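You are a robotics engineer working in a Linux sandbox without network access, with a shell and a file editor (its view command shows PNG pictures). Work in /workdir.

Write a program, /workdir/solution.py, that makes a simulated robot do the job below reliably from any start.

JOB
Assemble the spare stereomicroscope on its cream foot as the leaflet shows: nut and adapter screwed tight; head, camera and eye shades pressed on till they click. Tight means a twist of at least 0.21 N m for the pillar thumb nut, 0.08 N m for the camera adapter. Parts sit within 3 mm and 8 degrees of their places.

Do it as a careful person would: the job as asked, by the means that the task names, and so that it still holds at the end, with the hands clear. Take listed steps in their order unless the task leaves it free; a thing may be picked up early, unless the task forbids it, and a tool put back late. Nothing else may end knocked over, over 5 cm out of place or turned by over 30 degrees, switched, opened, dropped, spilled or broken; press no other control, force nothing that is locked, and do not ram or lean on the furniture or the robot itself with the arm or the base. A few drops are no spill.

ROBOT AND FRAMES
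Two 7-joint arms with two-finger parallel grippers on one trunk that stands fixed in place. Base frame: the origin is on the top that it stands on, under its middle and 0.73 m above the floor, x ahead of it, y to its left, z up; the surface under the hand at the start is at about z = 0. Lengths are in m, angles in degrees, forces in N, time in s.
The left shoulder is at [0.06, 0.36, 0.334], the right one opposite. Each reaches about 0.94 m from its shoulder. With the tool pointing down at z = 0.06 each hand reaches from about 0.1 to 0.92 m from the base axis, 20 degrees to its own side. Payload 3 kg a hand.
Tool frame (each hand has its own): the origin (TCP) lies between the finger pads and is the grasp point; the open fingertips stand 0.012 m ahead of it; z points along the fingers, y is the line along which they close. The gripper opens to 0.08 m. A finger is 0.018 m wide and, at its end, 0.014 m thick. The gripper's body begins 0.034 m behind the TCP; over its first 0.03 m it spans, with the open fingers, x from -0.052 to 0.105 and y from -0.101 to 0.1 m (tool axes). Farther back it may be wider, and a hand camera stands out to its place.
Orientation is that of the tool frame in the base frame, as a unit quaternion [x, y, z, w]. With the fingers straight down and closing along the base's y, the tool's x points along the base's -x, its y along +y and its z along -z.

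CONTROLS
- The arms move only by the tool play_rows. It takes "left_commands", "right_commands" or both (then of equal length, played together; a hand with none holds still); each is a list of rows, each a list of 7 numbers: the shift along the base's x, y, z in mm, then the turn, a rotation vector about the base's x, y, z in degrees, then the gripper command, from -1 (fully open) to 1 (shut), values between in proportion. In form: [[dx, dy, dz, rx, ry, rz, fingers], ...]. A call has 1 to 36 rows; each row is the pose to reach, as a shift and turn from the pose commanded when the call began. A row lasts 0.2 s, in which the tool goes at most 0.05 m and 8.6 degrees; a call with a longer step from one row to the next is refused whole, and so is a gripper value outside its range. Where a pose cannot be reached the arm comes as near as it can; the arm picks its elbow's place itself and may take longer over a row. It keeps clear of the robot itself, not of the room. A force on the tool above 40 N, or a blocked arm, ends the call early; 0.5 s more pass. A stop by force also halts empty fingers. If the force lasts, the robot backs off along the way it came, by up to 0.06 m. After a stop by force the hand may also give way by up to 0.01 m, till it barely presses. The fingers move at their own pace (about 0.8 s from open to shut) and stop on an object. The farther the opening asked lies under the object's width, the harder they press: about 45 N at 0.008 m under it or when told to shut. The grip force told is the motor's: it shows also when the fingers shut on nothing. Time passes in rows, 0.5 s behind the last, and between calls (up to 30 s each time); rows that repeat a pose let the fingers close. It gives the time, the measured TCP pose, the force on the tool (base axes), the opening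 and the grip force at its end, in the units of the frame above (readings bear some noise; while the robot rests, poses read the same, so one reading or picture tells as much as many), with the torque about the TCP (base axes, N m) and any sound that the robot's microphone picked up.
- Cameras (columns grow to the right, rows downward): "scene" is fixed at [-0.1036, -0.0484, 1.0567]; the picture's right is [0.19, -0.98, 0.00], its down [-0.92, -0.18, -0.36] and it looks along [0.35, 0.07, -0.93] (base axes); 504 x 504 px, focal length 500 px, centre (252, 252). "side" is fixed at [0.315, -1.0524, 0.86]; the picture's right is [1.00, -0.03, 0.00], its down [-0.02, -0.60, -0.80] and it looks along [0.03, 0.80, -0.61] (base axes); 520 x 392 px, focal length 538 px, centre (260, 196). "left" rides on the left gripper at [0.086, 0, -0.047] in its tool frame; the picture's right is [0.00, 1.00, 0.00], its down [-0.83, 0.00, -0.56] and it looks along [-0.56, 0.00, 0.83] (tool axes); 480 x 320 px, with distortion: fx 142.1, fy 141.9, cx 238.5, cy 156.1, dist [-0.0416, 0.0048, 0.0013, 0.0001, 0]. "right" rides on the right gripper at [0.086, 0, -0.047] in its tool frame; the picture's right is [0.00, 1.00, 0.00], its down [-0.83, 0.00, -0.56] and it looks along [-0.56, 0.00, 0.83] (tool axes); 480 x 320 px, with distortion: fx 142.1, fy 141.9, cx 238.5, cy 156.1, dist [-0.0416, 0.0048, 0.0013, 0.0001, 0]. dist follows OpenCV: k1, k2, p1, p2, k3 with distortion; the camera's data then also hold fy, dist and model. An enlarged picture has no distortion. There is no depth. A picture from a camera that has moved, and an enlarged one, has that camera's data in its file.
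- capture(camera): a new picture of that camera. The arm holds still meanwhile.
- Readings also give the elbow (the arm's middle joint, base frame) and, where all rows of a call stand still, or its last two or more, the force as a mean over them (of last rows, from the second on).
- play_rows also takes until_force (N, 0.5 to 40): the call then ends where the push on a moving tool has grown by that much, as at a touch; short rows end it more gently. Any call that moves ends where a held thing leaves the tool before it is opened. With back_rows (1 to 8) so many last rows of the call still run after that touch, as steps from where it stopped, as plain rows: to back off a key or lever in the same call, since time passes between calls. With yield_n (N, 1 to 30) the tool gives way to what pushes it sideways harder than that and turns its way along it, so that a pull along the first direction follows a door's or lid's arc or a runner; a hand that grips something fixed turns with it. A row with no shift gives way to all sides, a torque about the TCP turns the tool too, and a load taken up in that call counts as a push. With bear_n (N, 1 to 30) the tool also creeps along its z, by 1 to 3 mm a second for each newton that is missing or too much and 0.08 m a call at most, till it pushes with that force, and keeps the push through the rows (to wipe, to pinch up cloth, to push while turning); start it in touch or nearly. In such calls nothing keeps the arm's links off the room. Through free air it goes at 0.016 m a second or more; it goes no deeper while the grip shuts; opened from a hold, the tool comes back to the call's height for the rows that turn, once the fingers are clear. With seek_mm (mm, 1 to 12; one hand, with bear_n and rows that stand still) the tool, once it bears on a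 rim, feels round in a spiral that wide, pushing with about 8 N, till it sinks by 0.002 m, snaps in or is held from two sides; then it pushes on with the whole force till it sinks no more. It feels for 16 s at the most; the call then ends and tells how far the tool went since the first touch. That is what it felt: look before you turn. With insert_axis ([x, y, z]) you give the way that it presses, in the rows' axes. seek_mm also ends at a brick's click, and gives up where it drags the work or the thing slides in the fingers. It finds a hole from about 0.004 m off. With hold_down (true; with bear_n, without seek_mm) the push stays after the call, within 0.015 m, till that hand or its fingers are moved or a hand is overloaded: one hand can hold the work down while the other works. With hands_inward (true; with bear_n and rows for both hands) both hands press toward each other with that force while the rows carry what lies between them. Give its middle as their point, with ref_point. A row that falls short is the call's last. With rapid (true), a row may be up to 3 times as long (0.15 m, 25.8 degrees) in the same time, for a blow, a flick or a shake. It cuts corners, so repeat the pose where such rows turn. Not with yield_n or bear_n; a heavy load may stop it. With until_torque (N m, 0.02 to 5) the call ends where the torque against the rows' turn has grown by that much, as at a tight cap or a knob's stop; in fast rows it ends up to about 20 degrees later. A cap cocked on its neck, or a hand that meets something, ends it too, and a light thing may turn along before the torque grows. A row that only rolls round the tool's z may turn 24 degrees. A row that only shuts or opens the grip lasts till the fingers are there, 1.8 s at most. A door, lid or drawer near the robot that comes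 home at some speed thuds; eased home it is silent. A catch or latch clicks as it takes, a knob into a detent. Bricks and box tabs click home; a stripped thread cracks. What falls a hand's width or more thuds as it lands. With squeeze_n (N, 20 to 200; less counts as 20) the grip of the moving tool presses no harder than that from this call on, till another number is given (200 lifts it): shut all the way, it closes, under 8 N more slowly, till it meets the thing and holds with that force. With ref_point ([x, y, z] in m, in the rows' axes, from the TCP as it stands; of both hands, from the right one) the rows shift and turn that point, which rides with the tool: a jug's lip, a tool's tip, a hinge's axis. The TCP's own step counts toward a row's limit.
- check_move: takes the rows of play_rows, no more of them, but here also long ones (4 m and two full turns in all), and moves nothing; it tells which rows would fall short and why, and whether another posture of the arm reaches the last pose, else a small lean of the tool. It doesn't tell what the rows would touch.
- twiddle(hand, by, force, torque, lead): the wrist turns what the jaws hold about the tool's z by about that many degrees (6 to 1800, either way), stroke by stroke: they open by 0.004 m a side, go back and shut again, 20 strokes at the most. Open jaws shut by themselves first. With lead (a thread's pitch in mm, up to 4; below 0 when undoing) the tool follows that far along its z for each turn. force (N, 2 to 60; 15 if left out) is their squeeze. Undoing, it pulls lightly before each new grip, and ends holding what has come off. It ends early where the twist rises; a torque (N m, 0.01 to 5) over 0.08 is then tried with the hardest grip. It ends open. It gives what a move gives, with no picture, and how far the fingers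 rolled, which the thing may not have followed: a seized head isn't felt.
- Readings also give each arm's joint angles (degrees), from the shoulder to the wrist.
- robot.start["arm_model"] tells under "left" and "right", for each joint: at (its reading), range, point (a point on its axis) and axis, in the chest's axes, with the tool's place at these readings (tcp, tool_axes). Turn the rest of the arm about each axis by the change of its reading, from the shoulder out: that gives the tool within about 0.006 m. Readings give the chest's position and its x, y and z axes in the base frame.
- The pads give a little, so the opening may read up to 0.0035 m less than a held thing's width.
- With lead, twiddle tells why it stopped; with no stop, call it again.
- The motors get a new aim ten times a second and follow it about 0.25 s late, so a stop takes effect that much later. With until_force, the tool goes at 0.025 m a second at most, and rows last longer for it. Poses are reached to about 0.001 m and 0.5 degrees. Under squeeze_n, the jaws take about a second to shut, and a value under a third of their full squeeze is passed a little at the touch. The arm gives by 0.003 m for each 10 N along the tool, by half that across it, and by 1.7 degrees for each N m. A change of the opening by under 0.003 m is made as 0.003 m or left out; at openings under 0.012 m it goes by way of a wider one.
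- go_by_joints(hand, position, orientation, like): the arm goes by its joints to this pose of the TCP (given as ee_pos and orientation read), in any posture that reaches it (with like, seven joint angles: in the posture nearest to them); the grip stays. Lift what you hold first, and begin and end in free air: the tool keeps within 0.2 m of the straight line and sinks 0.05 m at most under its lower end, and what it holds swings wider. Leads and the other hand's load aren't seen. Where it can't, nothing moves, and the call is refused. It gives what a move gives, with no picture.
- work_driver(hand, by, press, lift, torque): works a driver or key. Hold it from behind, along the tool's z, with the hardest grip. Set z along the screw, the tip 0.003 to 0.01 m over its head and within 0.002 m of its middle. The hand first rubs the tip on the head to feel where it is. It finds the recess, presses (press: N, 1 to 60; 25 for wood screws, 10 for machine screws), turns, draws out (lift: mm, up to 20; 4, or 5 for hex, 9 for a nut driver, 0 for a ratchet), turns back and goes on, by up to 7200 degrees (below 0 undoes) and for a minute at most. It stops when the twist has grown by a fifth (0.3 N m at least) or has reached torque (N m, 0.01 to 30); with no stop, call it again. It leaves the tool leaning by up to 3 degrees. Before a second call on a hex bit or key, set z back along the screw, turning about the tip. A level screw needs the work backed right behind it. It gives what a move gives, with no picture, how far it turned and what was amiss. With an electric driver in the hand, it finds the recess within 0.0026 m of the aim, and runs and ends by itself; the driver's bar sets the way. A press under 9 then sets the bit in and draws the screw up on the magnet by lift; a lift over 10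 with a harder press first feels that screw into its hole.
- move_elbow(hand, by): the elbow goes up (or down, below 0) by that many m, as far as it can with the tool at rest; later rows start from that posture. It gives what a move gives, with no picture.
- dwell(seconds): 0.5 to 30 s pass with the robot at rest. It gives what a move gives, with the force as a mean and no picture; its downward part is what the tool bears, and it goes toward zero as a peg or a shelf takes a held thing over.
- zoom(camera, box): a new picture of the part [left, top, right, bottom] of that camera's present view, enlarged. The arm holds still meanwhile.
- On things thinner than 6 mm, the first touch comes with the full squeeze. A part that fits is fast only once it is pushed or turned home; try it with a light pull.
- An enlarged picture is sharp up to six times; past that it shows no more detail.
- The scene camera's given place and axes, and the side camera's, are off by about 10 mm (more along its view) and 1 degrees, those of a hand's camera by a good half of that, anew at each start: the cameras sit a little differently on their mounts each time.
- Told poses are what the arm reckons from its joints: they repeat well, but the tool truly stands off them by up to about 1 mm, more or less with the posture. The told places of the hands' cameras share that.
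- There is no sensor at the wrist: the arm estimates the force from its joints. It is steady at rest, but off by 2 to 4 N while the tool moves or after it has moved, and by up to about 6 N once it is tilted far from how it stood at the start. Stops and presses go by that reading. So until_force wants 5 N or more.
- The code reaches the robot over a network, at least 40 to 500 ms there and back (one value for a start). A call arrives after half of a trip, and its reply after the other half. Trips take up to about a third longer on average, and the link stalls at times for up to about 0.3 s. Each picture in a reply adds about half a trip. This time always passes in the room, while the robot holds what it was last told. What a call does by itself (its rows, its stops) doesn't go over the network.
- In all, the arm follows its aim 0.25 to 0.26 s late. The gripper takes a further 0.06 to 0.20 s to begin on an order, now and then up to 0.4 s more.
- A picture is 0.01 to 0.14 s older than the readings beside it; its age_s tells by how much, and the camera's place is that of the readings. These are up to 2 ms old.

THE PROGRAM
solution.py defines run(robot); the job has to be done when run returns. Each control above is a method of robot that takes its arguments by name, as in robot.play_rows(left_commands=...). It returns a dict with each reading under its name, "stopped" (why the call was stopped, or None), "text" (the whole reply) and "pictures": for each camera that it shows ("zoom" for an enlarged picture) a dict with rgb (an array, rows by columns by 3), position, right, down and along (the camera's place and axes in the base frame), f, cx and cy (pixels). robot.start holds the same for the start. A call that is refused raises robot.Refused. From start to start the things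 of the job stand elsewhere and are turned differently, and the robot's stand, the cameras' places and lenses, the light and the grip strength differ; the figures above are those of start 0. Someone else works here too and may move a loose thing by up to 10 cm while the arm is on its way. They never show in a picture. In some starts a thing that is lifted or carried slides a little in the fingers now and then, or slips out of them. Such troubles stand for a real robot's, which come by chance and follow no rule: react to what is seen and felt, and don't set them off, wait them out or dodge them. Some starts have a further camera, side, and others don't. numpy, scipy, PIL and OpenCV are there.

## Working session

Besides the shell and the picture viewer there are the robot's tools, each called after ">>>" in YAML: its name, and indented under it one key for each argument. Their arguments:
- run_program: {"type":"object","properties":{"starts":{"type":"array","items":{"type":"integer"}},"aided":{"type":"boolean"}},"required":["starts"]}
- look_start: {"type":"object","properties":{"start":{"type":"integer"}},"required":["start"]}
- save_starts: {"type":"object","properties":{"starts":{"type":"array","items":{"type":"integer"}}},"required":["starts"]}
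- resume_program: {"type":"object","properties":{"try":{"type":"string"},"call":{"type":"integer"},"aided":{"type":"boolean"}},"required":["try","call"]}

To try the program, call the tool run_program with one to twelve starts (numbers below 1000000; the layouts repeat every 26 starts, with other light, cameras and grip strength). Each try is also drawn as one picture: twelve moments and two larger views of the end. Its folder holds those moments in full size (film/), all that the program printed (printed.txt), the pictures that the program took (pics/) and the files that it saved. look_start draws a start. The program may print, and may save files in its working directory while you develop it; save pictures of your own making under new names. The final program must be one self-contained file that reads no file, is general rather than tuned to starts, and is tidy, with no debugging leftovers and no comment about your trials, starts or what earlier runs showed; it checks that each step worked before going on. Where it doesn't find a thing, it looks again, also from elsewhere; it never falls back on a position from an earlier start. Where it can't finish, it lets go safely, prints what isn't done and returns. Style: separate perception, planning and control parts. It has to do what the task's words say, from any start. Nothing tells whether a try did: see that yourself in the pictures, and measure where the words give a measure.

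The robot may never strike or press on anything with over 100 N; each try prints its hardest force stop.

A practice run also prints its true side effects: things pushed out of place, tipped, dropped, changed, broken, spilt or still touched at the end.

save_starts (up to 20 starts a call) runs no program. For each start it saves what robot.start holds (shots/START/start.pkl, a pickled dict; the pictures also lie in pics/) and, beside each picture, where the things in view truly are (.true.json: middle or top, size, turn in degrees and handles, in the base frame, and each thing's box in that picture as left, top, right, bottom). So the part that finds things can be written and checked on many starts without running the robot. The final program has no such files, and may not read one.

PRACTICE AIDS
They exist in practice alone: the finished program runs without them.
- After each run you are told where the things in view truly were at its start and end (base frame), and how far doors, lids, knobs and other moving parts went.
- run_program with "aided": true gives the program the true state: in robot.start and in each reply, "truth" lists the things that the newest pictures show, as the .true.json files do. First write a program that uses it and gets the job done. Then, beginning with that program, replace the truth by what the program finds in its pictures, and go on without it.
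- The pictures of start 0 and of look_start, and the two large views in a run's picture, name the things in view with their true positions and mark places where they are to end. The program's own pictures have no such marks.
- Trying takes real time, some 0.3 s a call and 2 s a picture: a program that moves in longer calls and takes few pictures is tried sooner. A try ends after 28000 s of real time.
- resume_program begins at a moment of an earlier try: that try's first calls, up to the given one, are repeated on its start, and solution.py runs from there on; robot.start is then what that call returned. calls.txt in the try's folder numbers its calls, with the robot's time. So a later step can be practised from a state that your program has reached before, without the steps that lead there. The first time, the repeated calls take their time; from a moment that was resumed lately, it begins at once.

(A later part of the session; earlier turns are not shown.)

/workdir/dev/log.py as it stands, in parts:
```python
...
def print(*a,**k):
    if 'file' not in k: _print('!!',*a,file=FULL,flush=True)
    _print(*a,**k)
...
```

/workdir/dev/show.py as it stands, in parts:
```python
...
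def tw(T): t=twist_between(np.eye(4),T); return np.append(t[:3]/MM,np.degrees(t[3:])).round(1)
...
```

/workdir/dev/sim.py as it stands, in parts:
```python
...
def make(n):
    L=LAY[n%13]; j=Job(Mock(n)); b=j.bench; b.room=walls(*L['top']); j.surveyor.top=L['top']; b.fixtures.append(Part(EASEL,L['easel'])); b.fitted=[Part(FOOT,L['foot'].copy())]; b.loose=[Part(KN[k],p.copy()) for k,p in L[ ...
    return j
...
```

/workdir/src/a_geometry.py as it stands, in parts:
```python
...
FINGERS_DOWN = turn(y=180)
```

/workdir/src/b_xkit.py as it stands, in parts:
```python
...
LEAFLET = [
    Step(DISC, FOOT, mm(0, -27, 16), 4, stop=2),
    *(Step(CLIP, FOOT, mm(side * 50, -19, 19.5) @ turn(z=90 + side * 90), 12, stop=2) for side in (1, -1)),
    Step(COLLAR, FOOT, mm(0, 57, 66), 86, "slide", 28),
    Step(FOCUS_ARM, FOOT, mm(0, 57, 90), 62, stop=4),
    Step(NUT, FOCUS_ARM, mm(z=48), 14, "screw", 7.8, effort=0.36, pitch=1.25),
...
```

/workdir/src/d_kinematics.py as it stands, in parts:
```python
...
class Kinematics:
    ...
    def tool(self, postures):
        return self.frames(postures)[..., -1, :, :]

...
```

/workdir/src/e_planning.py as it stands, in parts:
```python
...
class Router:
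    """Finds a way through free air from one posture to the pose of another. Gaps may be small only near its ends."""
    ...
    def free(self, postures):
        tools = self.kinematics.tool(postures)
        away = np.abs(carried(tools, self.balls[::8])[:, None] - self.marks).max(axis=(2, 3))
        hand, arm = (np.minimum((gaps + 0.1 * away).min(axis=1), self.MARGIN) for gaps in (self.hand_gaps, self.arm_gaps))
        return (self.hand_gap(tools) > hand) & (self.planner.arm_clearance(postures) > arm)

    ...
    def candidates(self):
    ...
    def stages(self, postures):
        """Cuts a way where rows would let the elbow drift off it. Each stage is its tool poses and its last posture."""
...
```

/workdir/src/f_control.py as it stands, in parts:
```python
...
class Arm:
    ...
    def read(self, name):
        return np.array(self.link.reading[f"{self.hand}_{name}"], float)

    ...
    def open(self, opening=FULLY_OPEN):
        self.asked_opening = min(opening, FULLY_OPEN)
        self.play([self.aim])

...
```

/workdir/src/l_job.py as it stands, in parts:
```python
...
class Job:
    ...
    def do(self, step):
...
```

```bash
cd /workdir && cat > dev/t_route.py <<'E'
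__name__='x'; exec(open('/workdir/dev/sim.py').read())
_way=Router.way
def way(s):
    r=_way(s)
    if not r:
        print('NO WAY',s.ends.round(),'gaps',s.hand_gaps*1000,s.arm_gaps*1000,'tool',tw(s.kinematics.tool(s.ends[1])@FINGERS_DOWN))
        for c in s.candidates():
            P=np.vstack([c[0],*map(leg,c,c[1:])]); f=s.free(P); print('  corners',len(c),'free',f.all(),'first bad',(~f).argmax(),'last bad',len(f)-1-(~f)[::-1].argmax(),len(f),'stages',f.all() and s.stages(P))
        raise SystemExit
    return r
Router.way=way
for n in map(int,sys.argv[1:]):
    j=make(n)
    try:
        for step in LEAFLET: j.do(step)
    except SystemExit: pass
E
export OMP_NUM_THREADS=1; python3 dev/t_route.py 6 11
```

```text
NO WAY [[ 52. -23.  -2. 150.  -1.  53. -45.]
 [161.  59. -67. 114.  23.  78. -57.]] gaps [36.08 27.57] [50.   10.15] tool [  49.2 -110.4  116.9   52.1   22.  -125.8]
  corners 4 free False first bad 5 last bad 44 47 stages False
  corners 4 free False first bad 28 last bad 48 51 stages False
  corners 4 free False first bad 7 last bad 45 48 stages False
  corners 4 free False first bad 21 last bad 51 54 stages False
  corners 4 free False first bad 29 last bad 53 56 stages False
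  corners 4 free False first bad 28 last bad 59 62 stages False
NO WAY [[ -0. -45.  -0. 120.   0. 105.   0.]
 [ 66.  23.  23. 135.  43.  -1. -63.]] gaps [58.   50.37] [50.  30.5] tool [ 115.8 -199.4  106.6  -22.9  -17.5 -103.1]
  corners 4 free False first bad 29 last bad 41 46 stages False
  corners 4 free False first bad 27 last bad 41 45 stages False
  corners 4 free False first bad 30 last bad 46 50 stages False
  corners 4 free False first bad 30 last bad 41 46 stages False
  corners 4 free False first bad 37 last bad 56 60 stages False
  corners 4 free False first bad 49 last bad 77 81 stages False
  corners 4 free True first bad 0 last bad 54 55 stages [([array([[-1.  ,  0.07,  0.01,  0.35],
       [ 0.07,  1.  , -0.01,  0.34],
       [-0.01, -0.01, -1.  ,  0.58],
       [ 0.  ,  0.  ,  0.  ,  1.  ]]), array([[-0.99,  0.15,  0.01,  0.36],
       [ 0.15,  0.99, -0.02,  0.32],
       [-0.02, -0.02, -1.  ,  0.58],
       [ 0.  ,  0.  ,  0.  ,  1.  ]]), array([[-0.98,  0.22,  0.02,  0.38],
       [ 0.22,  0.97, -0.04,  0.3 ],
       [-0.03, -0.03, -1.  ,  0.57],
       [ 0.  ,  0.  ,  0.  ,  1.  ]]), array([[-0.96,  0.29,  0.02,  0.39],
       [ 0.29,  0.96, -0.05,  0.28],
       [-0.04, -0.05, -1.  ,  0.56],
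       [ 0.  ,  0.  ,  0.  ,  1.  ]]), array([[-0.93,  0.36,  0.02,  0.4 ],
       [ 0.36,  0.93, -0.07,  0.25],
       [-0.05, -0.06, -1.  ,  0.55],
       [ 0.  ,  0.  ,  0.  ,  1.  ]]), array([[-0.91,  0.42,  0.02,  0.41],
       [ 0.42,  0.9 , -0.09,  0.23],
       [-0.06, -0.07, -1.  ,  0.54],
       [ 0.  ,  0.  ,  0.  ,  1.  ]]), array([[-0.87,  0.48,  0.02,  0.41],
       [ 0.48,  0.87, -0.1 ,  0.2 ],
       [-0.07, -0.08, -0.99,  0.54],
       [ 0.  ,  0.  ,  0.  ,  1.  ]]), array([[-0.84,  0.54,  0.02,  0.42],
       [ 0.54,  0.84, -0.12,  0.18],
       [-0.08, -0.09, -0.99,  0.53],
       [ 0.  ,  0.  ,  0.  ,  1.  ]]), array([[-0.8 ,  0.6 ,  0.01,  0.42],
       [ 0.59,  0.8 , -0.14,  0.15],
       [-0.09, -0.1 , -0.99,  0.52],
       [ 0.  ,  0.  ,  0.  ,  1.  ]]), array([[-0.76,  0.65,  0.01,  0.42],
       [ 0.64,  0.75, -0.16,  0.13],
       [-0.11, -0.11, -0.99,  0.51],
       [ 0.  ,  0.  ,  0.  ,  1.  ]]), array([[-0.72,  0.7 , -0.  ,  0.42],
       [ 0.69,  0.71, -0.17,  0.1 ],
       [-0.12, -0.13, -0.99,  0.5 ],
       [ 0.  ,  0.  ,  0.  ,  1.  ]]), array([[-0.67,  0.74, -0.01,  0.42],
       [ 0.73,  0.66, -0.19,  0.07],
       [-0.13, -0.14, -0.98,  0.49],
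       [ 0.  ,  0.  ,  0.  ,  1.  ]]), array([[-0.63,  0.78, -0.02,  0.41],
       [ 0.77,  0.61, -0.2 ,  0.05],
       [-0.15, -0.15, -0.98,  0.48],
       [ 0.  ,  0.  ,  0.  ,  1.  ]]), array([[-0.58,  0.81, -0.03,  0.4 ],
       [ 0.8 ,  0.56, -0.22,  0.02],
       [-0.16, -0.15, -0.97,  0.46],
       [ 0.  ,  0.  ,  0.  ,  1.  ]]), array([[-0.53,  0.85, -0.05,  0.39],
       [ 0.83,  0.51, -0.23, -0.  ],
       [-0.17, -0.16, -0.97,  0.45],
       [ 0.  ,  0.  ,  0.  ,  1.  ]]), array([[-0.48,  0.87, -0.06,  0.38],
       [ 0.86,  0.45, -0.25, -0.03],
       [-0.19, -0.17, -0.97,  0.44],
       [ 0.  ,  0.  ,  0.  ,  1.  ]]), array([[-0.43,  0.9 , -0.08,  0.37],
       [ 0.88,  0.4 , -0.26, -0.05],
       [-0.2 , -0.18, -0.96,  0.43],
       [ 0.  ,  0.  ,  0.  ,  1.  ]]), array([[-0.38,  0.92, -0.09,  0.36],
       [ 0.9 ,  0.35, -0.27, -0.08],
       [-0.22, -0.19, -0.96,  0.42],
       [ 0.  ,  0.  ,  0.  ,  1.  ]]), array([[-0.33,  0.94, -0.11,  0.34],
       [ 0.91,  0.29, -0.28, -0.1 ],
       [-0.23, -0.19, -0.95,  0.4 ],
       [ 0.  ,  0.  ,  0.  ,  1.  ]]), array([[-0.28,  0.95, -0.12,  0.32],
       [ 0.93,  0.24, -0.29, -0.12],
       [-0.25, -0.2 , -0.95,  0.39],
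       [ 0.  ,  0.  ,  0.  ,  1.  ]]), array([[-0.24,  0.96, -0.14,  0.31],
       [ 0.94,  0.19, -0.3 , -0.14],
       [-0.26, -0.2 , -0.94,  0.38],
       [ 0.  ,  0.  ,  0.  ,  1.  ]]), array([[-0.19,  0.97, -0.16,  0.29],
       [ 0.94,  0.13, -0.3 , -0.16],
       [-0.27, -0.21, -0.94,  0.36],
       [ 0.  ,  0.  ,  0.  ,  1.  ]]), array([[-0.14,  0.97, -0.17,  0.26],
       [ 0.95,  0.08, -0.31, -0.18],
       [-0.29, -0.21, -0.94,  0.35],
       [ 0.  ,  0.  ,  0.  ,  1.  ]])], array([ 55.18,  -1.94,  10.16, 121.87,  22.54,  49.75, -31.08])), ([array([[-0.1 ,  0.98, -0.19,  0.24],
       [ 0.95,  0.03, -0.31, -0.19],
       [-0.3 , -0.21, -0.93,  0.34],
       [ 0.  ,  0.  ,  0.  ,  1.  ]]), array([[-0.04,  0.97, -0.23,  0.21],
       [ 0.97, -0.02, -0.24, -0.19],
       [-0.24, -0.23, -0.94,  0.31],
       [ 0.  ,  0.  ,  0.  ,  1.  ]]), array([[ 0.03,  0.96, -0.27,  0.19],
       [ 0.98, -0.07, -0.16, -0.18],
       [-0.17, -0.26, -0.95,  0.28],
       [ 0.  ,  0.  ,  0.  ,  1.  ]]), array([[ 0.09,  0.95, -0.3 ,  0.16],
       [ 0.99, -0.12, -0.08, -0.17],
       [-0.11, -0.29, -0.95,  0.25],
       [ 0.  ,  0.  ,  0.  ,  1.  ]]), array([[ 0.16,  0.94, -0.32,  0.13],
       [ 0.99, -0.16,  0.  , -0.16],
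       [-0.05, -0.31, -0.95,  0.22],
       [ 0.  ,  0.  ,  0.  ,  1.  ]]), array([[ 0.22,  0.92, -0.33,  0.11],
       [ 0.97, -0.21,  0.09, -0.14],
       [ 0.01, -0.35, -0.94,  0.2 ],
       [ 0.  ,  0.  ,  0.  ,  1.  ]]), array([[ 0.29,  0.89, -0.34,  0.08],
       [ 0.95, -0.24,  0.17, -0.12],
       [ 0.07, -0.38, -0.92,  0.18],
       [ 0.  ,  0.  ,  0.  ,  1.  ]]), array([[ 0.36,  0.87, -0.34,  0.06],
       [ 0.93, -0.28,  0.26, -0.1 ],
       [ 0.13, -0.41, -0.9 ,  0.15],
       [ 0.  ,  0.  ,  0.  ,  1.  ]]), array([[ 0.34,  0.87, -0.35,  0.06],
       [ 0.94, -0.31,  0.16, -0.12],
       [ 0.03, -0.39, -0.92,  0.14],
       [ 0.  ,  0.  ,  0.  ,  1.  ]]), array([[ 0.32,  0.88, -0.35,  0.06],
       [ 0.94, -0.33,  0.06, -0.14],
       [-0.07, -0.35, -0.93,  0.13],
       [ 0.  ,  0.  ,  0.  ,  1.  ]]), array([[ 0.3 ,  0.89, -0.34,  0.06],
       [ 0.94, -0.34, -0.04, -0.16],
       [-0.15, -0.31, -0.94,  0.13],
       [ 0.  ,  0.  ,  0.  ,  1.  ]]), array([[ 0.28,  0.91, -0.31,  0.07],
       [ 0.93, -0.34, -0.14, -0.17],
       [-0.23, -0.25, -0.94,  0.12],
       [ 0.  ,  0.  ,  0.  ,  1.  ]]), array([[ 0.26,  0.92, -0.27,  0.08],
       [ 0.92, -0.33, -0.22, -0.19],
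       [-0.3 , -0.19, -0.94,  0.12],
       [ 0.  ,  0.  ,  0.  ,  1.  ]]), array([[ 0.25,  0.94, -0.22,  0.09],
       [ 0.9 , -0.31, -0.3 , -0.19],
       [-0.35, -0.13, -0.93,  0.11],
       [ 0.  ,  0.  ,  0.  ,  1.  ]]), array([[ 0.24,  0.96, -0.16,  0.11],
       [ 0.89, -0.28, -0.37, -0.2 ],
       [-0.4 , -0.05, -0.92,  0.11],
       [ 0.  ,  0.  ,  0.  ,  1.  ]]), array([[ 0.23,  0.97, -0.11,  0.12],
       [ 0.88, -0.26, -0.41, -0.2 ],
       [-0.42,  0.  , -0.91,  0.11],
       [ 0.  ,  0.  ,  0.  ,  1.  ]])], array([ 66.26,  23.2 ,  22.59, 135.25,  43.24,  -0.78, -63.  ]))]
  corners 5 free True first bad 0 last bad 64 65 stages [([array([[-1.  ,  0.07, -0.02,  0.35],
       [ 0.07,  1.  ,  0.01,  0.35],
       [ 0.03,  0.  , -1.  ,  0.57],
       [ 0.  ,  0.  ,  0.  ,  1.  ]]), array([[-0.99,  0.15, -0.05,  0.36],
       [ 0.15,  0.99,  0.01,  0.33],
       [ 0.05,  0.01, -1.  ,  0.56],
       [ 0.  ,  0.  ,  0.  ,  1.  ]]), array([[-0.97,  0.22, -0.07,  0.37],
       [ 0.22,  0.98,  0.02,  0.31],
       [ 0.08,  0.01, -1.  ,  0.54],
       [ 0.  ,  0.  ,  0.  ,  1.  ]]), array([[-0.95,  0.29, -0.1 ,  0.37],
       [ 0.29,  0.96,  0.04,  0.3 ],
       [ 0.1 ,  0.01, -0.99,  0.52],
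       [ 0.  ,  0.  ,  0.  ,  1.  ]]), array([[-0.93,  0.36, -0.12,  0.38],
       [ 0.36,  0.93,  0.05,  0.28],
       [ 0.13,  0.  , -0.99,  0.51],
       [ 0.  ,  0.  ,  0.  ,  1.  ]]), array([[-0.89,  0.43, -0.14,  0.38],
       [ 0.42,  0.9 ,  0.06,  0.26],
       [ 0.15, -0.  , -0.99,  0.49],
       [ 0.  ,  0.  ,  0.  ,  1.  ]]), array([[-0.85,  0.5 , -0.16,  0.39],
       [ 0.49,  0.87,  0.08,  0.24],
       [ 0.18, -0.01, -0.98,  0.47],
       [ 0.  ,  0.  ,  0.  ,  1.  ]]), array([[-0.81,  0.56, -0.18,  0.39],
       [ 0.55,  0.83,  0.1 ,  0.23],
       [ 0.2 , -0.02, -0.98,  0.45],
       [ 0.  ,  0.  ,  0.  ,  1.  ]]), array([[-0.76,  0.62, -0.19,  0.38],
       [ 0.61,  0.79,  0.12,  0.21],
       [ 0.23, -0.02, -0.97,  0.43],
       [ 0.  ,  0.  ,  0.  ,  1.  ]]), array([[-0.71,  0.67, -0.21,  0.38],
       [ 0.66,  0.74,  0.14,  0.19],
       [ 0.25, -0.04, -0.97,  0.41],
       [ 0.  ,  0.  ,  0.  ,  1.  ]]), array([[-0.65,  0.73, -0.22,  0.38],
       [ 0.71,  0.69,  0.17,  0.18],
       [ 0.27, -0.05, -0.96,  0.4 ],
       [ 0.  ,  0.  ,  0.  ,  1.  ]]), array([[-0.59,  0.77, -0.23,  0.37],
       [ 0.75,  0.63,  0.19,  0.16],
       [ 0.29, -0.06, -0.95,  0.38],
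       [ 0.  ,  0.  ,  0.  ,  1.  ]]), array([[-0.53,  0.82, -0.24,  0.36],
       [ 0.79,  0.57,  0.21,  0.14],
       [ 0.31, -0.08, -0.95,  0.36],
       [ 0.  ,  0.  ,  0.  ,  1.  ]]), array([[-0.46,  0.85, -0.25,  0.35],
       [ 0.82,  0.51,  0.24,  0.13],
       [ 0.33, -0.1 , -0.94,  0.34],
       [ 0.  ,  0.  ,  0.  ,  1.  ]]), array([[-0.39,  0.89, -0.26,  0.34],
       [ 0.85,  0.45,  0.27,  0.12],
       [ 0.35, -0.11, -0.93,  0.32],
       [ 0.  ,  0.  ,  0.  ,  1.  ]]), array([[-0.31,  0.91, -0.26,  0.32],
       [ 0.87,  0.38,  0.3 ,  0.1 ],
       [ 0.37, -0.13, -0.92,  0.3 ],
       [ 0.  ,  0.  ,  0.  ,  1.  ]]), array([[-0.24,  0.94, -0.26,  0.31],
       [ 0.89,  0.32,  0.32,  0.09],
       [ 0.39, -0.16, -0.91,  0.28],
       [ 0.  ,  0.  ,  0.  ,  1.  ]]), array([[-0.16,  0.95, -0.26,  0.3 ],
       [ 0.9 ,  0.25,  0.35,  0.08],
       [ 0.4 , -0.18, -0.9 ,  0.26],
       [ 0.  ,  0.  ,  0.  ,  1.  ]]), array([[-0.15,  0.95, -0.26,  0.28],
       [ 0.91,  0.23,  0.34,  0.07],
       [ 0.39, -0.19, -0.9 ,  0.26],
       [ 0.  ,  0.  ,  0.  ,  1.  ]]), array([[-0.13,  0.96, -0.27,  0.27],
       [ 0.92,  0.22,  0.33,  0.06],
       [ 0.38, -0.2 , -0.91,  0.27],
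       [ 0.  ,  0.  ,  0.  ,  1.  ]]), array([[-0.11,  0.96, -0.27,  0.25],
       [ 0.93,  0.2 ,  0.32,  0.05],
       [ 0.36, -0.21, -0.91,  0.27],
       [ 0.  ,  0.  ,  0.  ,  1.  ]])], array([ 50.88, -12.16,   6.03, 138.87,   4.  ,  77.99, -25.78])), ([array([[-0.09,  0.96, -0.27,  0.23],
       [ 0.93,  0.18,  0.31,  0.04],
       [ 0.35, -0.23, -0.91,  0.28],
       [ 0.  ,  0.  ,  0.  ,  1.  ]]), array([[-0.08,  0.96, -0.28,  0.22],
       [ 0.94,  0.16,  0.31,  0.03],
       [ 0.34, -0.24, -0.91,  0.28],
       [ 0.  ,  0.  ,  0.  ,  1.  ]]), array([[-0.06,  0.96, -0.29,  0.2 ],
       [ 0.94,  0.15,  0.3 ,  0.02],
       [ 0.33, -0.25, -0.91,  0.28],
       [ 0.  ,  0.  ,  0.  ,  1.  ]]), array([[-0.04,  0.96, -0.29,  0.18],
       [ 0.95,  0.13,  0.29,  0.01],
       [ 0.31, -0.27, -0.91,  0.29],
       [ 0.  ,  0.  ,  0.  ,  1.  ]]), array([[-0.02,  0.95, -0.3 ,  0.17],
       [ 0.95,  0.11,  0.28,  0.  ],
       [ 0.3 , -0.28, -0.91,  0.29],
       [ 0.  ,  0.  ,  0.  ,  1.  ]]), array([[ 0.  ,  0.95, -0.31,  0.15],
       [ 0.96,  0.09,  0.28, -0.  ],
       [ 0.29, -0.3 , -0.91,  0.29],
       [ 0.  ,  0.  ,  0.  ,  1.  ]]), array([[ 0.02,  0.95, -0.32,  0.13],
       [ 0.96,  0.07,  0.27, -0.01],
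       [ 0.28, -0.31, -0.91,  0.3 ],
       [ 0.  ,  0.  ,  0.  ,  1.  ]]), array([[ 0.04,  0.94, -0.33,  0.11],
       [ 0.96,  0.05,  0.27, -0.01],
       [ 0.27, -0.33, -0.9 ,  0.3 ],
       [ 0.  ,  0.  ,  0.  ,  1.  ]]), array([[ 0.06,  0.94, -0.34,  0.09],
       [ 0.96,  0.03,  0.27, -0.02],
       [ 0.26, -0.34, -0.9 ,  0.31],
       [ 0.  ,  0.  ,  0.  ,  1.  ]]), array([[ 0.1 ,  0.93, -0.35,  0.07],
       [ 0.98, -0.02,  0.22, -0.04],
       [ 0.2 , -0.37, -0.91,  0.3 ],
       [ 0.  ,  0.  ,  0.  ,  1.  ]]), array([[ 0.11,  0.93, -0.36,  0.08],
       [ 0.99, -0.06,  0.14, -0.07],
       [ 0.11, -0.37, -0.92,  0.28],
       [ 0.  ,  0.  ,  0.  ,  1.  ]]), array([[ 0.12,  0.93, -0.35,  0.08],
       [ 0.99, -0.11,  0.07, -0.09],
       [ 0.03, -0.36, -0.93,  0.26],
       [ 0.  ,  0.  ,  0.  ,  1.  ]]), array([[ 0.13,  0.93, -0.35,  0.09],
       [ 0.99, -0.14, -0.  , -0.12],
       [-0.05, -0.34, -0.94,  0.24],
       [ 0.  ,  0.  ,  0.  ,  1.  ]]), array([[ 0.14,  0.93, -0.33,  0.09],
       [ 0.98, -0.18, -0.08, -0.14],
       [-0.13, -0.31, -0.94,  0.22],
       [ 0.  ,  0.  ,  0.  ,  1.  ]]), array([[ 0.15,  0.94, -0.31,  0.1 ],
       [ 0.97, -0.2 , -0.15, -0.16],
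       [-0.2 , -0.28, -0.94,  0.21],
       [ 0.  ,  0.  ,  0.  ,  1.  ]]), array([[ 0.16,  0.95, -0.27,  0.11],
       [ 0.95, -0.23, -0.23, -0.18],
       [-0.28, -0.22, -0.93,  0.18],
       [ 0.  ,  0.  ,  0.  ,  1.  ]]), array([[ 0.17,  0.96, -0.22,  0.13],
       [ 0.92, -0.23, -0.31, -0.19],
       [-0.35, -0.15, -0.92,  0.16],
       [ 0.  ,  0.  ,  0.  ,  1.  ]]), array([[ 0.19,  0.97, -0.15,  0.14],
       [ 0.9 , -0.23, -0.38, -0.2 ],
       [-0.4 , -0.07, -0.91,  0.14],
       [ 0.  ,  0.  ,  0.  ,  1.  ]]), array([[ 0.21,  0.97, -0.11,  0.13],
       [ 0.88, -0.24, -0.41, -0.2 ],
       [-0.42, -0.01, -0.91,  0.12],
       [ 0.  ,  0.  ,  0.  ,  1.  ]]), array([[ 0.23,  0.97, -0.11,  0.12],
       [ 0.88, -0.26, -0.41, -0.2 ],
       [-0.42,  0.  , -0.91,  0.11],
       [ 0.  ,  0.  ,  0.  ,  1.  ]])], array([ 66.26,  23.2 ,  22.59, 135.25,  43.24,  -0.78, -63.  ]))]
  corners 5 free True first bad 0 last bad 45 46 stages [([array([[-1.  ,  0.08,  0.01,  0.35],
       [ 0.08,  1.  , -0.02,  0.34],
       [-0.01, -0.01, -1.  ,  0.58],
       [ 0.  ,  0.  ,  0.  ,  1.  ]]), array([[-0.99,  0.15,  0.01,  0.36],
       [ 0.15,  0.99, -0.03,  0.32],
       [-0.02, -0.03, -1.  ,  0.57],
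       [ 0.  ,  0.  ,  0.  ,  1.  ]]), array([[-0.97,  0.23,  0.02,  0.37],
       [ 0.23,  0.97, -0.05,  0.3 ],
       [-0.03, -0.04, -1.  ,  0.57],
       [ 0.  ,  0.  ,  0.  ,  1.  ]]), array([[-0.95,  0.3 ,  0.02,  0.38],
       [ 0.3 ,  0.95, -0.07,  0.28],
       [-0.04, -0.06, -1.  ,  0.56],
       [ 0.  ,  0.  ,  0.  ,  1.  ]]), array([[-0.93,  0.37,  0.02,  0.39],
       [ 0.36,  0.93, -0.09,  0.25],
       [-0.05, -0.07, -1.  ,  0.55],
       [ 0.  ,  0.  ,  0.  ,  1.  ]]), array([[-0.9 ,  0.43,  0.02,  0.4 ],
       [ 0.43,  0.9 , -0.11,  0.23],
       [-0.06, -0.09, -0.99,  0.54],
       [ 0.  ,  0.  ,  0.  ,  1.  ]]), array([[-0.87,  0.49,  0.01,  0.4 ],
       [ 0.49,  0.86, -0.13,  0.2 ],
       [-0.07, -0.1 , -0.99,  0.53],
       [ 0.  ,  0.  ,  0.  ,  1.  ]]), array([[-0.83,  0.55,  0.01,  0.41],
       [ 0.54,  0.83, -0.15,  0.18],
       [-0.09, -0.12, -0.99,  0.52],
       [ 0.  ,  0.  ,  0.  ,  1.  ]]), array([[-0.8 ,  0.6 ,  0.  ,  0.41],
       [ 0.6 ,  0.79, -0.17,  0.15],
       [-0.1 , -0.13, -0.99,  0.51],
       [ 0.  ,  0.  ,  0.  ,  1.  ]]), array([[-0.76,  0.65, -0.01,  0.41],
       [ 0.64,  0.74, -0.18,  0.13],
       [-0.12, -0.14, -0.98,  0.5 ],
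< truncated lines 289-482 >
...,  0.97, -0.12,  0.12],
       [ 0.88, -0.25, -0.4 , -0.2 ],
       [-0.42, -0.02, -0.91,  0.11],
       [ 0.  ,  0.  ,  0.  ,  1.  ]])], array([ 66.08,  22.13,  21.94, 135.  ,  41.69,   1.55, -60.76])), ([array([[ 0.23,  0.97, -0.11,  0.12],
       [ 0.88, -0.26, -0.41, -0.2 ],
       [-0.42,  0.  , -0.91,  0.11],
       [ 0.  ,  0.  ,  0.  ,  1.  ]])], array([ 66.26,  23.2 ,  22.59, 135.25,  43.24,  -0.78, -63.  ]))]
  corners 5 free True first bad 0 last bad 62 63 stages [([array([[-1.  ,  0.05,  0.01,  0.35],
       [ 0.05,  1.  , -0.01,  0.35],
       [-0.01, -0.01, -1.  ,  0.58],
       [ 0.  ,  0.  ,  0.  ,  1.  ]]), array([[-0.99,  0.1 ,  0.02,  0.36],
       [ 0.1 ,  0.99, -0.02,  0.33],
       [-0.02, -0.02, -1.  ,  0.58],
       [ 0.  ,  0.  ,  0.  ,  1.  ]]), array([[-0.99,  0.15,  0.03,  0.37],
       [ 0.15,  0.99, -0.04,  0.31],
       [-0.03, -0.03, -1.  ,  0.57],
       [ 0.  ,  0.  ,  0.  ,  1.  ]]), array([[-0.98,  0.2 ,  0.04,  0.39],
       [ 0.19,  0.98, -0.05,  0.3 ],
       [-0.04, -0.05, -1.  ,  0.56],
       [ 0.  ,  0.  ,  0.  ,  1.  ]]), array([[-0.97,  0.24,  0.04,  0.4 ],
       [ 0.24,  0.97, -0.07,  0.28],
       [-0.06, -0.06, -1.  ,  0.56],
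       [ 0.  ,  0.  ,  0.  ,  1.  ]]), array([[-0.96,  0.29,  0.05,  0.41],
       [ 0.28,  0.96, -0.09,  0.26],
       [-0.07, -0.07, -1.  ,  0.55],
       [ 0.  ,  0.  ,  0.  ,  1.  ]]), array([[-0.94,  0.33,  0.05,  0.41],
       [ 0.32,  0.94, -0.1 ,  0.24],
       [-0.08, -0.08, -0.99,  0.54],
       [ 0.  ,  0.  ,  0.  ,  1.  ]]), array([[-0.93,  0.37,  0.05,  0.42],
       [ 0.36,  0.92, -0.12,  0.22],
       [-0.09, -0.09, -0.99,  0.53],
       [ 0.  ,  0.  ,  0.  ,  1.  ]]), array([[-0.91,  0.41,  0.05,  0.43],
       [ 0.4 ,  0.91, -0.14,  0.2 ],
       [-0.11, -0.11, -0.99,  0.53],
       [ 0.  ,  0.  ,  0.  ,  1.  ]]), array([[-0.89,  0.45,  0.05,  0.43],
       [ 0.44,  0.89, -0.16,  0.18],
       [-0.12, -0.12, -0.99,  0.52],
       [ 0.  ,  0.  ,  0.  ,  1.  ]]), array([[-0.87,  0.49,  0.05,  0.44],
       [ 0.47,  0.86, -0.18,  0.16],
       [-0.13, -0.13, -0.98,  0.51],
       [ 0.  ,  0.  ,  0.  ,  1.  ]]), array([[-0.85,  0.52,  0.05,  0.44],
       [ 0.5 ,  0.84, -0.19,  0.14],
       [-0.15, -0.14, -0.98,  0.5 ],
       [ 0.  ,  0.  ,  0.  ,  1.  ]]), array([[-0.83,  0.55,  0.05,  0.44],
       [ 0.53,  0.82, -0.21,  0.12],
       [-0.16, -0.15, -0.98,  0.49],
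       [ 0.  ,  0.  ,  0.  ,  1.  ]]), array([[-0.81,  0.58,  0.05,  0.44],
       [ 0.56,  0.8 , -0.23,  0.1 ],
       [-0.17, -0.16, -0.97,  0.48],
       [ 0.  ,  0.  ,  0.  ,  1.  ]]), array([[-0.79,  0.61,  0.04,  0.44],
       [ 0.59,  0.77, -0.25,  0.08],
       [-0.18, -0.17, -0.97,  0.47],
       [ 0.  ,  0.  ,  0.  ,  1.  ]]), array([[-0.77,  0.64,  0.04,  0.44],
       [ 0.61,  0.75, -0.26,  0.06],
       [-0.2 , -0.18, -0.96,  0.46],
       [ 0.  ,  0.  ,  0.  ,  1.  ]]), array([[-0.75,  0.67,  0.03,  0.44],
       [ 0.63,  0.72, -0.28,  0.04],
       [-0.21, -0.19, -0.96,  0.45],
       [ 0.  ,  0.  ,  0.  ,  1.  ]]), array([[-0.72,  0.69,  0.02,  0.43],
       [ 0.65,  0.7 , -0.3 ,  0.02],
       [-0.22, -0.2 , -0.95,  0.44],
       [ 0.  ,  0.  ,  0.  ,  1.  ]]), array([[-0.7 ,  0.71,  0.02,  0.43],
       [ 0.67,  0.67, -0.31, -0.  ],
       [-0.23, -0.21, -0.95,  0.43],
       [ 0.  ,  0.  ,  0.  ,  1.  ]]), array([[-0.68,  0.73,  0.01,  0.42],
       [ 0.69,  0.64, -0.33, -0.02],
       [-0.25, -0.22, -0.94,  0.42],
       [ 0.  ,  0.  ,  0.  ,  1.  ]]), array([[-0.66,  0.75,  0.  ,  0.41],
       [ 0.71,  0.62, -0.34, -0.04],
       [-0.26, -0.22, -0.94,  0.41],
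       [ 0.  ,  0.  ,  0.  ,  1.  ]]), array([[-0.59,  0.81, -0.  ,  0.4 ],
       [ 0.76,  0.56, -0.32, -0.04],
       [-0.26, -0.19, -0.95,  0.4 ],
       [ 0.  ,  0.  ,  0.  ,  1.  ]]), array([[-0.52,  0.85, -0.  ,  0.39],
       [ 0.81,  0.5 , -0.3 , -0.05],
       [-0.25, -0.16, -0.95,  0.4 ],
       [ 0.  ,  0.  ,  0.  ,  1.  ]]), array([[-0.45,  0.89, -0.  ,  0.38],
       [ 0.86,  0.43, -0.28, -0.05],
       [-0.24, -0.13, -0.96,  0.39],
       [ 0.  ,  0.  ,  0.  ,  1.  ]]), array([[-0.37,  0.93, -0.  ,  0.36],
       [ 0.9 ,  0.36, -0.25, -0.06],
       [-0.23, -0.1 , -0.97,  0.38],
       [ 0.  ,  0.  ,  0.  ,  1.  ]]), array([[-0.29,  0.96, -0.  ,  0.35],
       [ 0.93,  0.29, -0.23, -0.06],
       [-0.22, -0.07, -0.97,  0.38],
       [ 0.  ,  0.  ,  0.  ,  1.  ]]), array([[-0.21,  0.98,  0.  ,  0.34],
       [ 0.96,  0.21, -0.21, -0.07],
       [-0.21, -0.04, -0.98,  0.37],
       [ 0.  ,  0.  ,  0.  ,  1.  ]]), array([[-0.13,  0.99,  0.01,  0.33],
       [ 0.97,  0.13, -0.19, -0.07],
       [-0.19, -0.02, -0.98,  0.36],
       [ 0.  ,  0.  ,  0.  ,  1.  ]])], array([ 50.38, -13.18,   5.67, 131.13,   9.  ,  52.95, -31.47])), ([array([[-0.04,  1.  ,  0.01,  0.32],
       [ 0.98,  0.04, -0.17, -0.07],
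       [-0.17,  0.  , -0.99,  0.36],
       [ 0.  ,  0.  ,  0.  ,  1.  ]]), array([[ 0.04,  1.  ,  0.02,  0.3 ],
       [ 0.99, -0.04, -0.15, -0.08],
       [-0.15,  0.02, -0.99,  0.35],
       [ 0.  ,  0.  ,  0.  ,  1.  ]]), array([[ 0.13,  0.99,  0.03,  0.29],
       [ 0.98, -0.13, -0.14, -0.08],
       [-0.13,  0.04, -0.99,  0.34],
       [ 0.  ,  0.  ,  0.  ,  1.  ]]), array([[ 0.22,  0.98,  0.03,  0.28],
       [ 0.97, -0.21, -0.12, -0.08],
       [-0.11,  0.06, -0.99,  0.34],
       [ 0.  ,  0.  ,  0.  ,  1.  ]]), array([[ 0.3 ,  0.95,  0.04,  0.27],
       [ 0.95, -0.3 , -0.1 , -0.08],
       [-0.08,  0.07, -0.99,  0.33],
       [ 0.  ,  0.  ,  0.  ,  1.  ]]), array([[ 0.38,  0.92,  0.06,  0.26],
       [ 0.92, -0.38, -0.09, -0.08],
       [-0.06,  0.08, -0.99,  0.33],
       [ 0.  ,  0.  ,  0.  ,  1.  ]]), array([[ 0.46,  0.88,  0.07,  0.24],
       [ 0.89, -0.46, -0.07, -0.08],
       [-0.03,  0.09, -1.  ,  0.32],
       [ 0.  ,  0.  ,  0.  ,  1.  ]]), array([[ 0.54,  0.84,  0.08,  0.23],
       [ 0.84, -0.53, -0.06, -0.08],
       [-0.01,  0.1 , -1.  ,  0.31],
       [ 0.  ,  0.  ,  0.  ,  1.  ]]), array([[ 0.61,  0.79,  0.09,  0.22],
       [ 0.79, -0.61, -0.05, -0.08],
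       [ 0.02,  0.1 , -0.99,  0.31],
       [ 0.  ,  0.  ,  0.  ,  1.  ]]), array([[ 0.68,  0.73,  0.07,  0.19],
       [ 0.73, -0.68, -0.04, -0.09],
       [ 0.02,  0.08, -1.  ,  0.29],
       [ 0.  ,  0.  ,  0.  ,  1.  ]]), array([[ 0.68,  0.73,  0.03,  0.18],
       [ 0.73, -0.68, -0.04, -0.1 ],
       [-0.  ,  0.05, -1.  ,  0.28],
       [ 0.  ,  0.  ,  0.  ,  1.  ]]), array([[ 0.68,  0.74, -0.  ,  0.16],
       [ 0.74, -0.68, -0.03, -0.1 ],
       [-0.03,  0.02, -1.  ,  0.26],
       [ 0.  ,  0.  ,  0.  ,  1.  ]]), array([[ 0.67,  0.74, -0.04,  0.15],
       [ 0.74, -0.67, -0.03, -0.11],
       [-0.05, -0.01, -1.  ,  0.25],
       [ 0.  ,  0.  ,  0.  ,  1.  ]]), array([[ 0.67,  0.74, -0.07,  0.13],
       [ 0.74, -0.67, -0.02, -0.11],
       [-0.06, -0.03, -1.  ,  0.24],
       [ 0.  ,  0.  ,  0.  ,  1.  ]]), array([[ 0.65,  0.76, -0.11,  0.11],
       [ 0.76, -0.65, -0.05, -0.12],
       [-0.11, -0.06, -0.99,  0.22],
       [ 0.  ,  0.  ,  0.  ,  1.  ]]), array([[ 0.6 ,  0.79, -0.15,  0.11],
       [ 0.78, -0.61, -0.12, -0.15],
       [-0.19, -0.04, -0.98,  0.2 ],
       [ 0.  ,  0.  ,  0.  ,  1.  ]]), array([[ 0.53,  0.83, -0.17,  0.1 ],
       [ 0.8 , -0.56, -0.2 , -0.17],
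       [-0.26, -0.03, -0.97,  0.18],
       [ 0.  ,  0.  ,  0.  ,  1.  ]]), array([[ 0.46,  0.87, -0.18,  0.1 ],
       [ 0.83, -0.5 , -0.27, -0.18],
       [-0.32, -0.02, -0.95,  0.16],
       [ 0.  ,  0.  ,  0.  ,  1.  ]]), array([[ 0.38,  0.91, -0.17,  0.11],
       [ 0.85, -0.42, -0.33, -0.19],
       [-0.37, -0.01, -0.93,  0.14],
       [ 0.  ,  0.  ,  0.  ,  1.  ]]), array([[ 0.3 ,  0.95, -0.14,  0.11],
       [ 0.87, -0.33, -0.38, -0.2 ],
       [-0.41, -0.01, -0.91,  0.12],
       [ 0.  ,  0.  ,  0.  ,  1.  ]]), array([[ 0.23,  0.97, -0.11,  0.12],
       [ 0.88, -0.26, -0.41, -0.2 ],
       [-0.42,  0.  , -0.91,  0.11],
       [ 0.  ,  0.  ,  0.  ,  1.  ]])], array([ 66.26,  23.2 ,  22.59, 135.25,  43.24,  -0.78, -63.  ]))]
  corners 4 free True first bad 0 last bad 59 60 stages [([array([[-1.  ,  0.09,  0.  ,  0.34],
       [ 0.09,  1.  , -0.01,  0.34],
       [-0.  , -0.01, -1.  ,  0.58],
       [ 0.  ,  0.  ,  0.  ,  1.  ]]), array([[-0.98,  0.17,  0.  ,  0.35],
       [ 0.17,  0.98, -0.02,  0.33],
       [-0.  , -0.02, -1.  ,  0.57],
       [ 0.  ,  0.  ,  0.  ,  1.  ]]), array([[-0.97,  0.26, -0.  ,  0.36],
       [ 0.26,  0.97, -0.02,  0.31],
       [-0.01, -0.02, -1.  ,  0.57],
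       [ 0.  ,  0.  ,  0.  ,  1.  ]]), array([[-0.94,  0.34, -0.  ,  0.37],
       [ 0.34,  0.94, -0.03,  0.29],
       [-0.01, -0.03, -1.  ,  0.56],
       [ 0.  ,  0.  ,  0.  ,  1.  ]]), array([[-0.91,  0.42, -0.  ,  0.38],
       [ 0.42,  0.91, -0.04,  0.28],
       [-0.01, -0.04, -1.  ,  0.55],
       [ 0.  ,  0.  ,  0.  ,  1.  ]]), array([[-0.87,  0.5 , -0.01,  0.39],
       [ 0.5 ,  0.87, -0.05,  0.26],
       [-0.02, -0.05, -1.  ,  0.54],
       [ 0.  ,  0.  ,  0.  ,  1.  ]]), array([[-0.82,  0.57, -0.01,  0.39],
       [ 0.57,  0.82, -0.06,  0.24],
       [-0.02, -0.05, -1.  ,  0.53],
       [ 0.  ,  0.  ,  0.  ,  1.  ]]), array([[-0.77,  0.64, -0.02,  0.39],
       [ 0.63,  0.77, -0.07,  0.22],
       [-0.03, -0.06, -1.  ,  0.53],
       [ 0.  ,  0.  ,  0.  ,  1.  ]]), array([[-0.72,  0.7 , -0.02,  0.4 ],
       [ 0.7 ,  0.71, -0.08,  0.2 ],
       [-0.04, -0.07, -1.  ,  0.52],
       [ 0.  ,  0.  ,  0.  ,  1.  ]]), array([[-0.66,  0.75, -0.03,  0.4 ],
       [ 0.75,  0.65, -0.08,  0.18],
       [-0.05, -0.08, -1.  ,  0.51],
       [ 0.  ,  0.  ,  0.  ,  1.  ]]), array([[-0.59,  0.8 , -0.03,  0.4 ],
       [ 0.8 ,  0.59, -0.09,  0.16],
       [-0.05, -0.08, -1.  ,  0.5 ],
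       [ 0.  ,  0.  ,  0.  ,  1.  ]]), array([[-0.53,  0.85, -0.04,  0.39],
       [ 0.85,  0.52, -0.1 ,  0.14],
       [-0.06, -0.09, -0.99,  0.49],
       [ 0.  ,  0.  ,  0.  ,  1.  ]]), array([[-0.46,  0.89, -0.05,  0.39],
       [ 0.89,  0.45, -0.11,  0.12],
       [-0.07, -0.09, -0.99,  0.48],
       [ 0.  ,  0.  ,  0.  ,  1.  ]]), array([[-0.38,  0.92, -0.06,  0.39],
       [ 0.92,  0.37, -0.11,  0.1 ],
       [-0.08, -0.1 , -0.99,  0.47],
       [ 0.  ,  0.  ,  0.  ,  1.  ]]), array([[-0.31,  0.95, -0.07,  0.38],
       [ 0.95,  0.3 , -0.12,  0.08],
       [-0.09, -0.1 , -0.99,  0.46],
       [ 0.  ,  0.  ,  0.  ,  1.  ]]), array([[-0.23,  0.97, -0.08,  0.37],
       [ 0.97,  0.22, -0.12,  0.06],
       [-0.1 , -0.1 , -0.99,  0.45],
       [ 0.  ,  0.  ,  0.  ,  1.  ]]), array([[-0.16,  0.98, -0.09,  0.36],
       [ 0.98,  0.14, -0.13,  0.04],
       [-0.11, -0.11, -0.99,  0.44],
       [ 0.  ,  0.  ,  0.  ,  1.  ]]), array([[-0.08,  0.99, -0.1 ,  0.35],
       [ 0.99,  0.07, -0.13,  0.02],
       [-0.13, -0.11, -0.99,  0.43],
       [ 0.  ,  0.  ,  0.  ,  1.  ]]), array([[-0.  ,  0.99, -0.11,  0.34],
       [ 0.99, -0.01, -0.14,  0.  ],
       [-0.14, -0.11, -0.98,  0.42],
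       [ 0.  ,  0.  ,  0.  ,  1.  ]]), array([[ 0.07,  0.99, -0.12,  0.33],
       [ 0.99, -0.09, -0.14, -0.02],
       [-0.15, -0.11, -0.98,  0.4 ],
       [ 0.  ,  0.  ,  0.  ,  1.  ]]), array([[ 0.15,  0.98, -0.13,  0.32],
       [ 0.98, -0.16, -0.14, -0.03],
       [-0.16, -0.11, -0.98,  0.39],
       [ 0.  ,  0.  ,  0.  ,  1.  ]]), array([[ 0.22,  0.97, -0.14,  0.3 ],
       [ 0.96, -0.24, -0.14, -0.05],
       [-0.17, -0.11, -0.98,  0.38],
       [ 0.  ,  0.  ,  0.  ,  1.  ]]), array([[ 0.29,  0.95, -0.15,  0.29],
       [ 0.94, -0.31, -0.14, -0.06],
       [-0.18, -0.1 , -0.98,  0.37],
       [ 0.  ,  0.  ,  0.  ,  1.  ]]), array([[ 0.36,  0.92, -0.16,  0.27],
       [ 0.91, -0.38, -0.14, -0.08],
       [-0.19, -0.1 , -0.98,  0.36],
       [ 0.  ,  0.  ,  0.  ,  1.  ]]), array([[ 0.42,  0.89, -0.18,  0.26],
       [ 0.88, -0.45, -0.14, -0.09],
       [-0.2 , -0.1 , -0.97,  0.35],
       [ 0.  ,  0.  ,  0.  ,  1.  ]]), array([[ 0.48,  0.85, -0.19,  0.24],
       [ 0.85, -0.51, -0.14, -0.1 ],
       [-0.21, -0.09, -0.97,  0.34],
       [ 0.  ,  0.  ,  0.  ,  1.  ]]), array([[ 0.54,  0.82, -0.2 ,  0.22],
       [ 0.81, -0.57, -0.14, -0.11],
       [-0.22, -0.09, -0.97,  0.33],
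       [ 0.  ,  0.  ,  0.  ,  1.  ]]), array([[ 0.6 ,  0.77, -0.21,  0.2 ],
       [ 0.76, -0.63, -0.13, -0.12],
       [-0.23, -0.08, -0.97,  0.31],
       [ 0.  ,  0.  ,  0.  ,  1.  ]]), array([[ 0.65,  0.73, -0.22,  0.18],
       [ 0.72, -0.68, -0.13, -0.13],
       [-0.24, -0.07, -0.97,  0.3 ],
       [ 0.  ,  0.  ,  0.  ,  1.  ]]), array([[ 0.7 ,  0.68, -0.23,  0.16],
       [ 0.67, -0.73, -0.12, -0.14],
       [-0.25, -0.06, -0.97,  0.29],
       [ 0.  ,  0.  ,  0.  ,  1.  ]]), array([[ 0.75,  0.62, -0.23,  0.14],
       [ 0.61, -0.78, -0.12, -0.15],
       [-0.26, -0.06, -0.96,  0.28],
       [ 0.  ,  0.  ,  0.  ,  1.  ]]), array([[ 0.79,  0.57, -0.24,  0.12],
       [ 0.56, -0.82, -0.11, -0.15],
       [-0.26, -0.05, -0.96,  0.27],
       [ 0.  ,  0.  ,  0.  ,  1.  ]]), array([[ 0.82,  0.51, -0.25,  0.1 ],
       [ 0.5 , -0.86, -0.1 , -0.15],
       [-0.27, -0.04, -0.96,  0.25],
       [ 0.  ,  0.  ,  0.  ,  1.  ]]), array([[ 0.79,  0.55, -0.27,  0.1 ],
       [ 0.55, -0.83, -0.08, -0.15],
       [-0.26, -0.08, -0.96,  0.24],
       [ 0.  ,  0.  ,  0.  ,  1.  ]]), array([[ 0.76,  0.59, -0.28,  0.09],
       [ 0.6 , -0.8 , -0.05, -0.14],
       [-0.25, -0.13, -0.96,  0.22],
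       [ 0.  ,  0.  ,  0.  ,  1.  ]]), array([[ 0.73,  0.62, -0.3 ,  0.09],
       [ 0.64, -0.76, -0.02, -0.14],
       [-0.24, -0.17, -0.96,  0.2 ],
       [ 0.  ,  0.  ,  0.  ,  1.  ]]), array([[ 0.69,  0.66, -0.31,  0.09],
       [ 0.69, -0.72,  0.  , -0.13],
       [-0.22, -0.21, -0.95,  0.18],
       [ 0.  ,  0.  ,  0.  ,  1.  ]]), array([[ 0.65,  0.69, -0.32,  0.08],
       [ 0.73, -0.68,  0.03, -0.12],
       [-0.2 , -0.25, -0.95,  0.17],
       [ 0.  ,  0.  ,  0.  ,  1.  ]]), array([[ 0.61,  0.72, -0.33,  0.08],
       [ 0.77, -0.63,  0.05, -0.11],
       [-0.17, -0.29, -0.94,  0.15],
       [ 0.  ,  0.  ,  0.  ,  1.  ]]), array([[ 0.57,  0.74, -0.35,  0.07],
       [ 0.81, -0.58,  0.08, -0.1 ],
       [-0.14, -0.33, -0.93,  0.14],
       [ 0.  ,  0.  ,  0.  ,  1.  ]]), array([[ 0.48,  0.81, -0.34,  0.07],
       [ 0.86, -0.51,  0.01, -0.12],
       [-0.17, -0.29, -0.94,  0.11],
       [ 0.  ,  0.  ,  0.  ,  1.  ]]), array([[ 0.44,  0.85, -0.31,  0.08],
       [ 0.87, -0.48, -0.09, -0.14],
       [-0.22, -0.23, -0.95,  0.11],
       [ 0.  ,  0.  ,  0.  ,  1.  ]]), array([[ 0.39,  0.88, -0.27,  0.09],
       [ 0.88, -0.44, -0.18, -0.16],
       [-0.28, -0.17, -0.95,  0.11],
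       [ 0.  ,  0.  ,  0.  ,  1.  ]]), array([[ 0.34,  0.91, -0.23,  0.1 ],
       [ 0.88, -0.39, -0.26, -0.17],
       [-0.33, -0.11, -0.94,  0.11],
       [ 0.  ,  0.  ,  0.  ,  1.  ]]), array([[ 0.29,  0.94, -0.17,  0.11],
       [ 0.88, -0.33, -0.34, -0.19],
       [-0.38, -0.05, -0.92,  0.11],
       [ 0.  ,  0.  ,  0.  ,  1.  ]]), array([[ 0.23,  0.97, -0.11,  0.12],
       [ 0.88, -0.26, -0.41, -0.2 ],
       [-0.42,  0.  , -0.91,  0.11],
       [ 0.  ,  0.  ,  0.  ,  1.  ]])], array([ 66.26,  23.2 ,  22.59, 135.25,  43.24,  -0.78, -63.  ]))]
```

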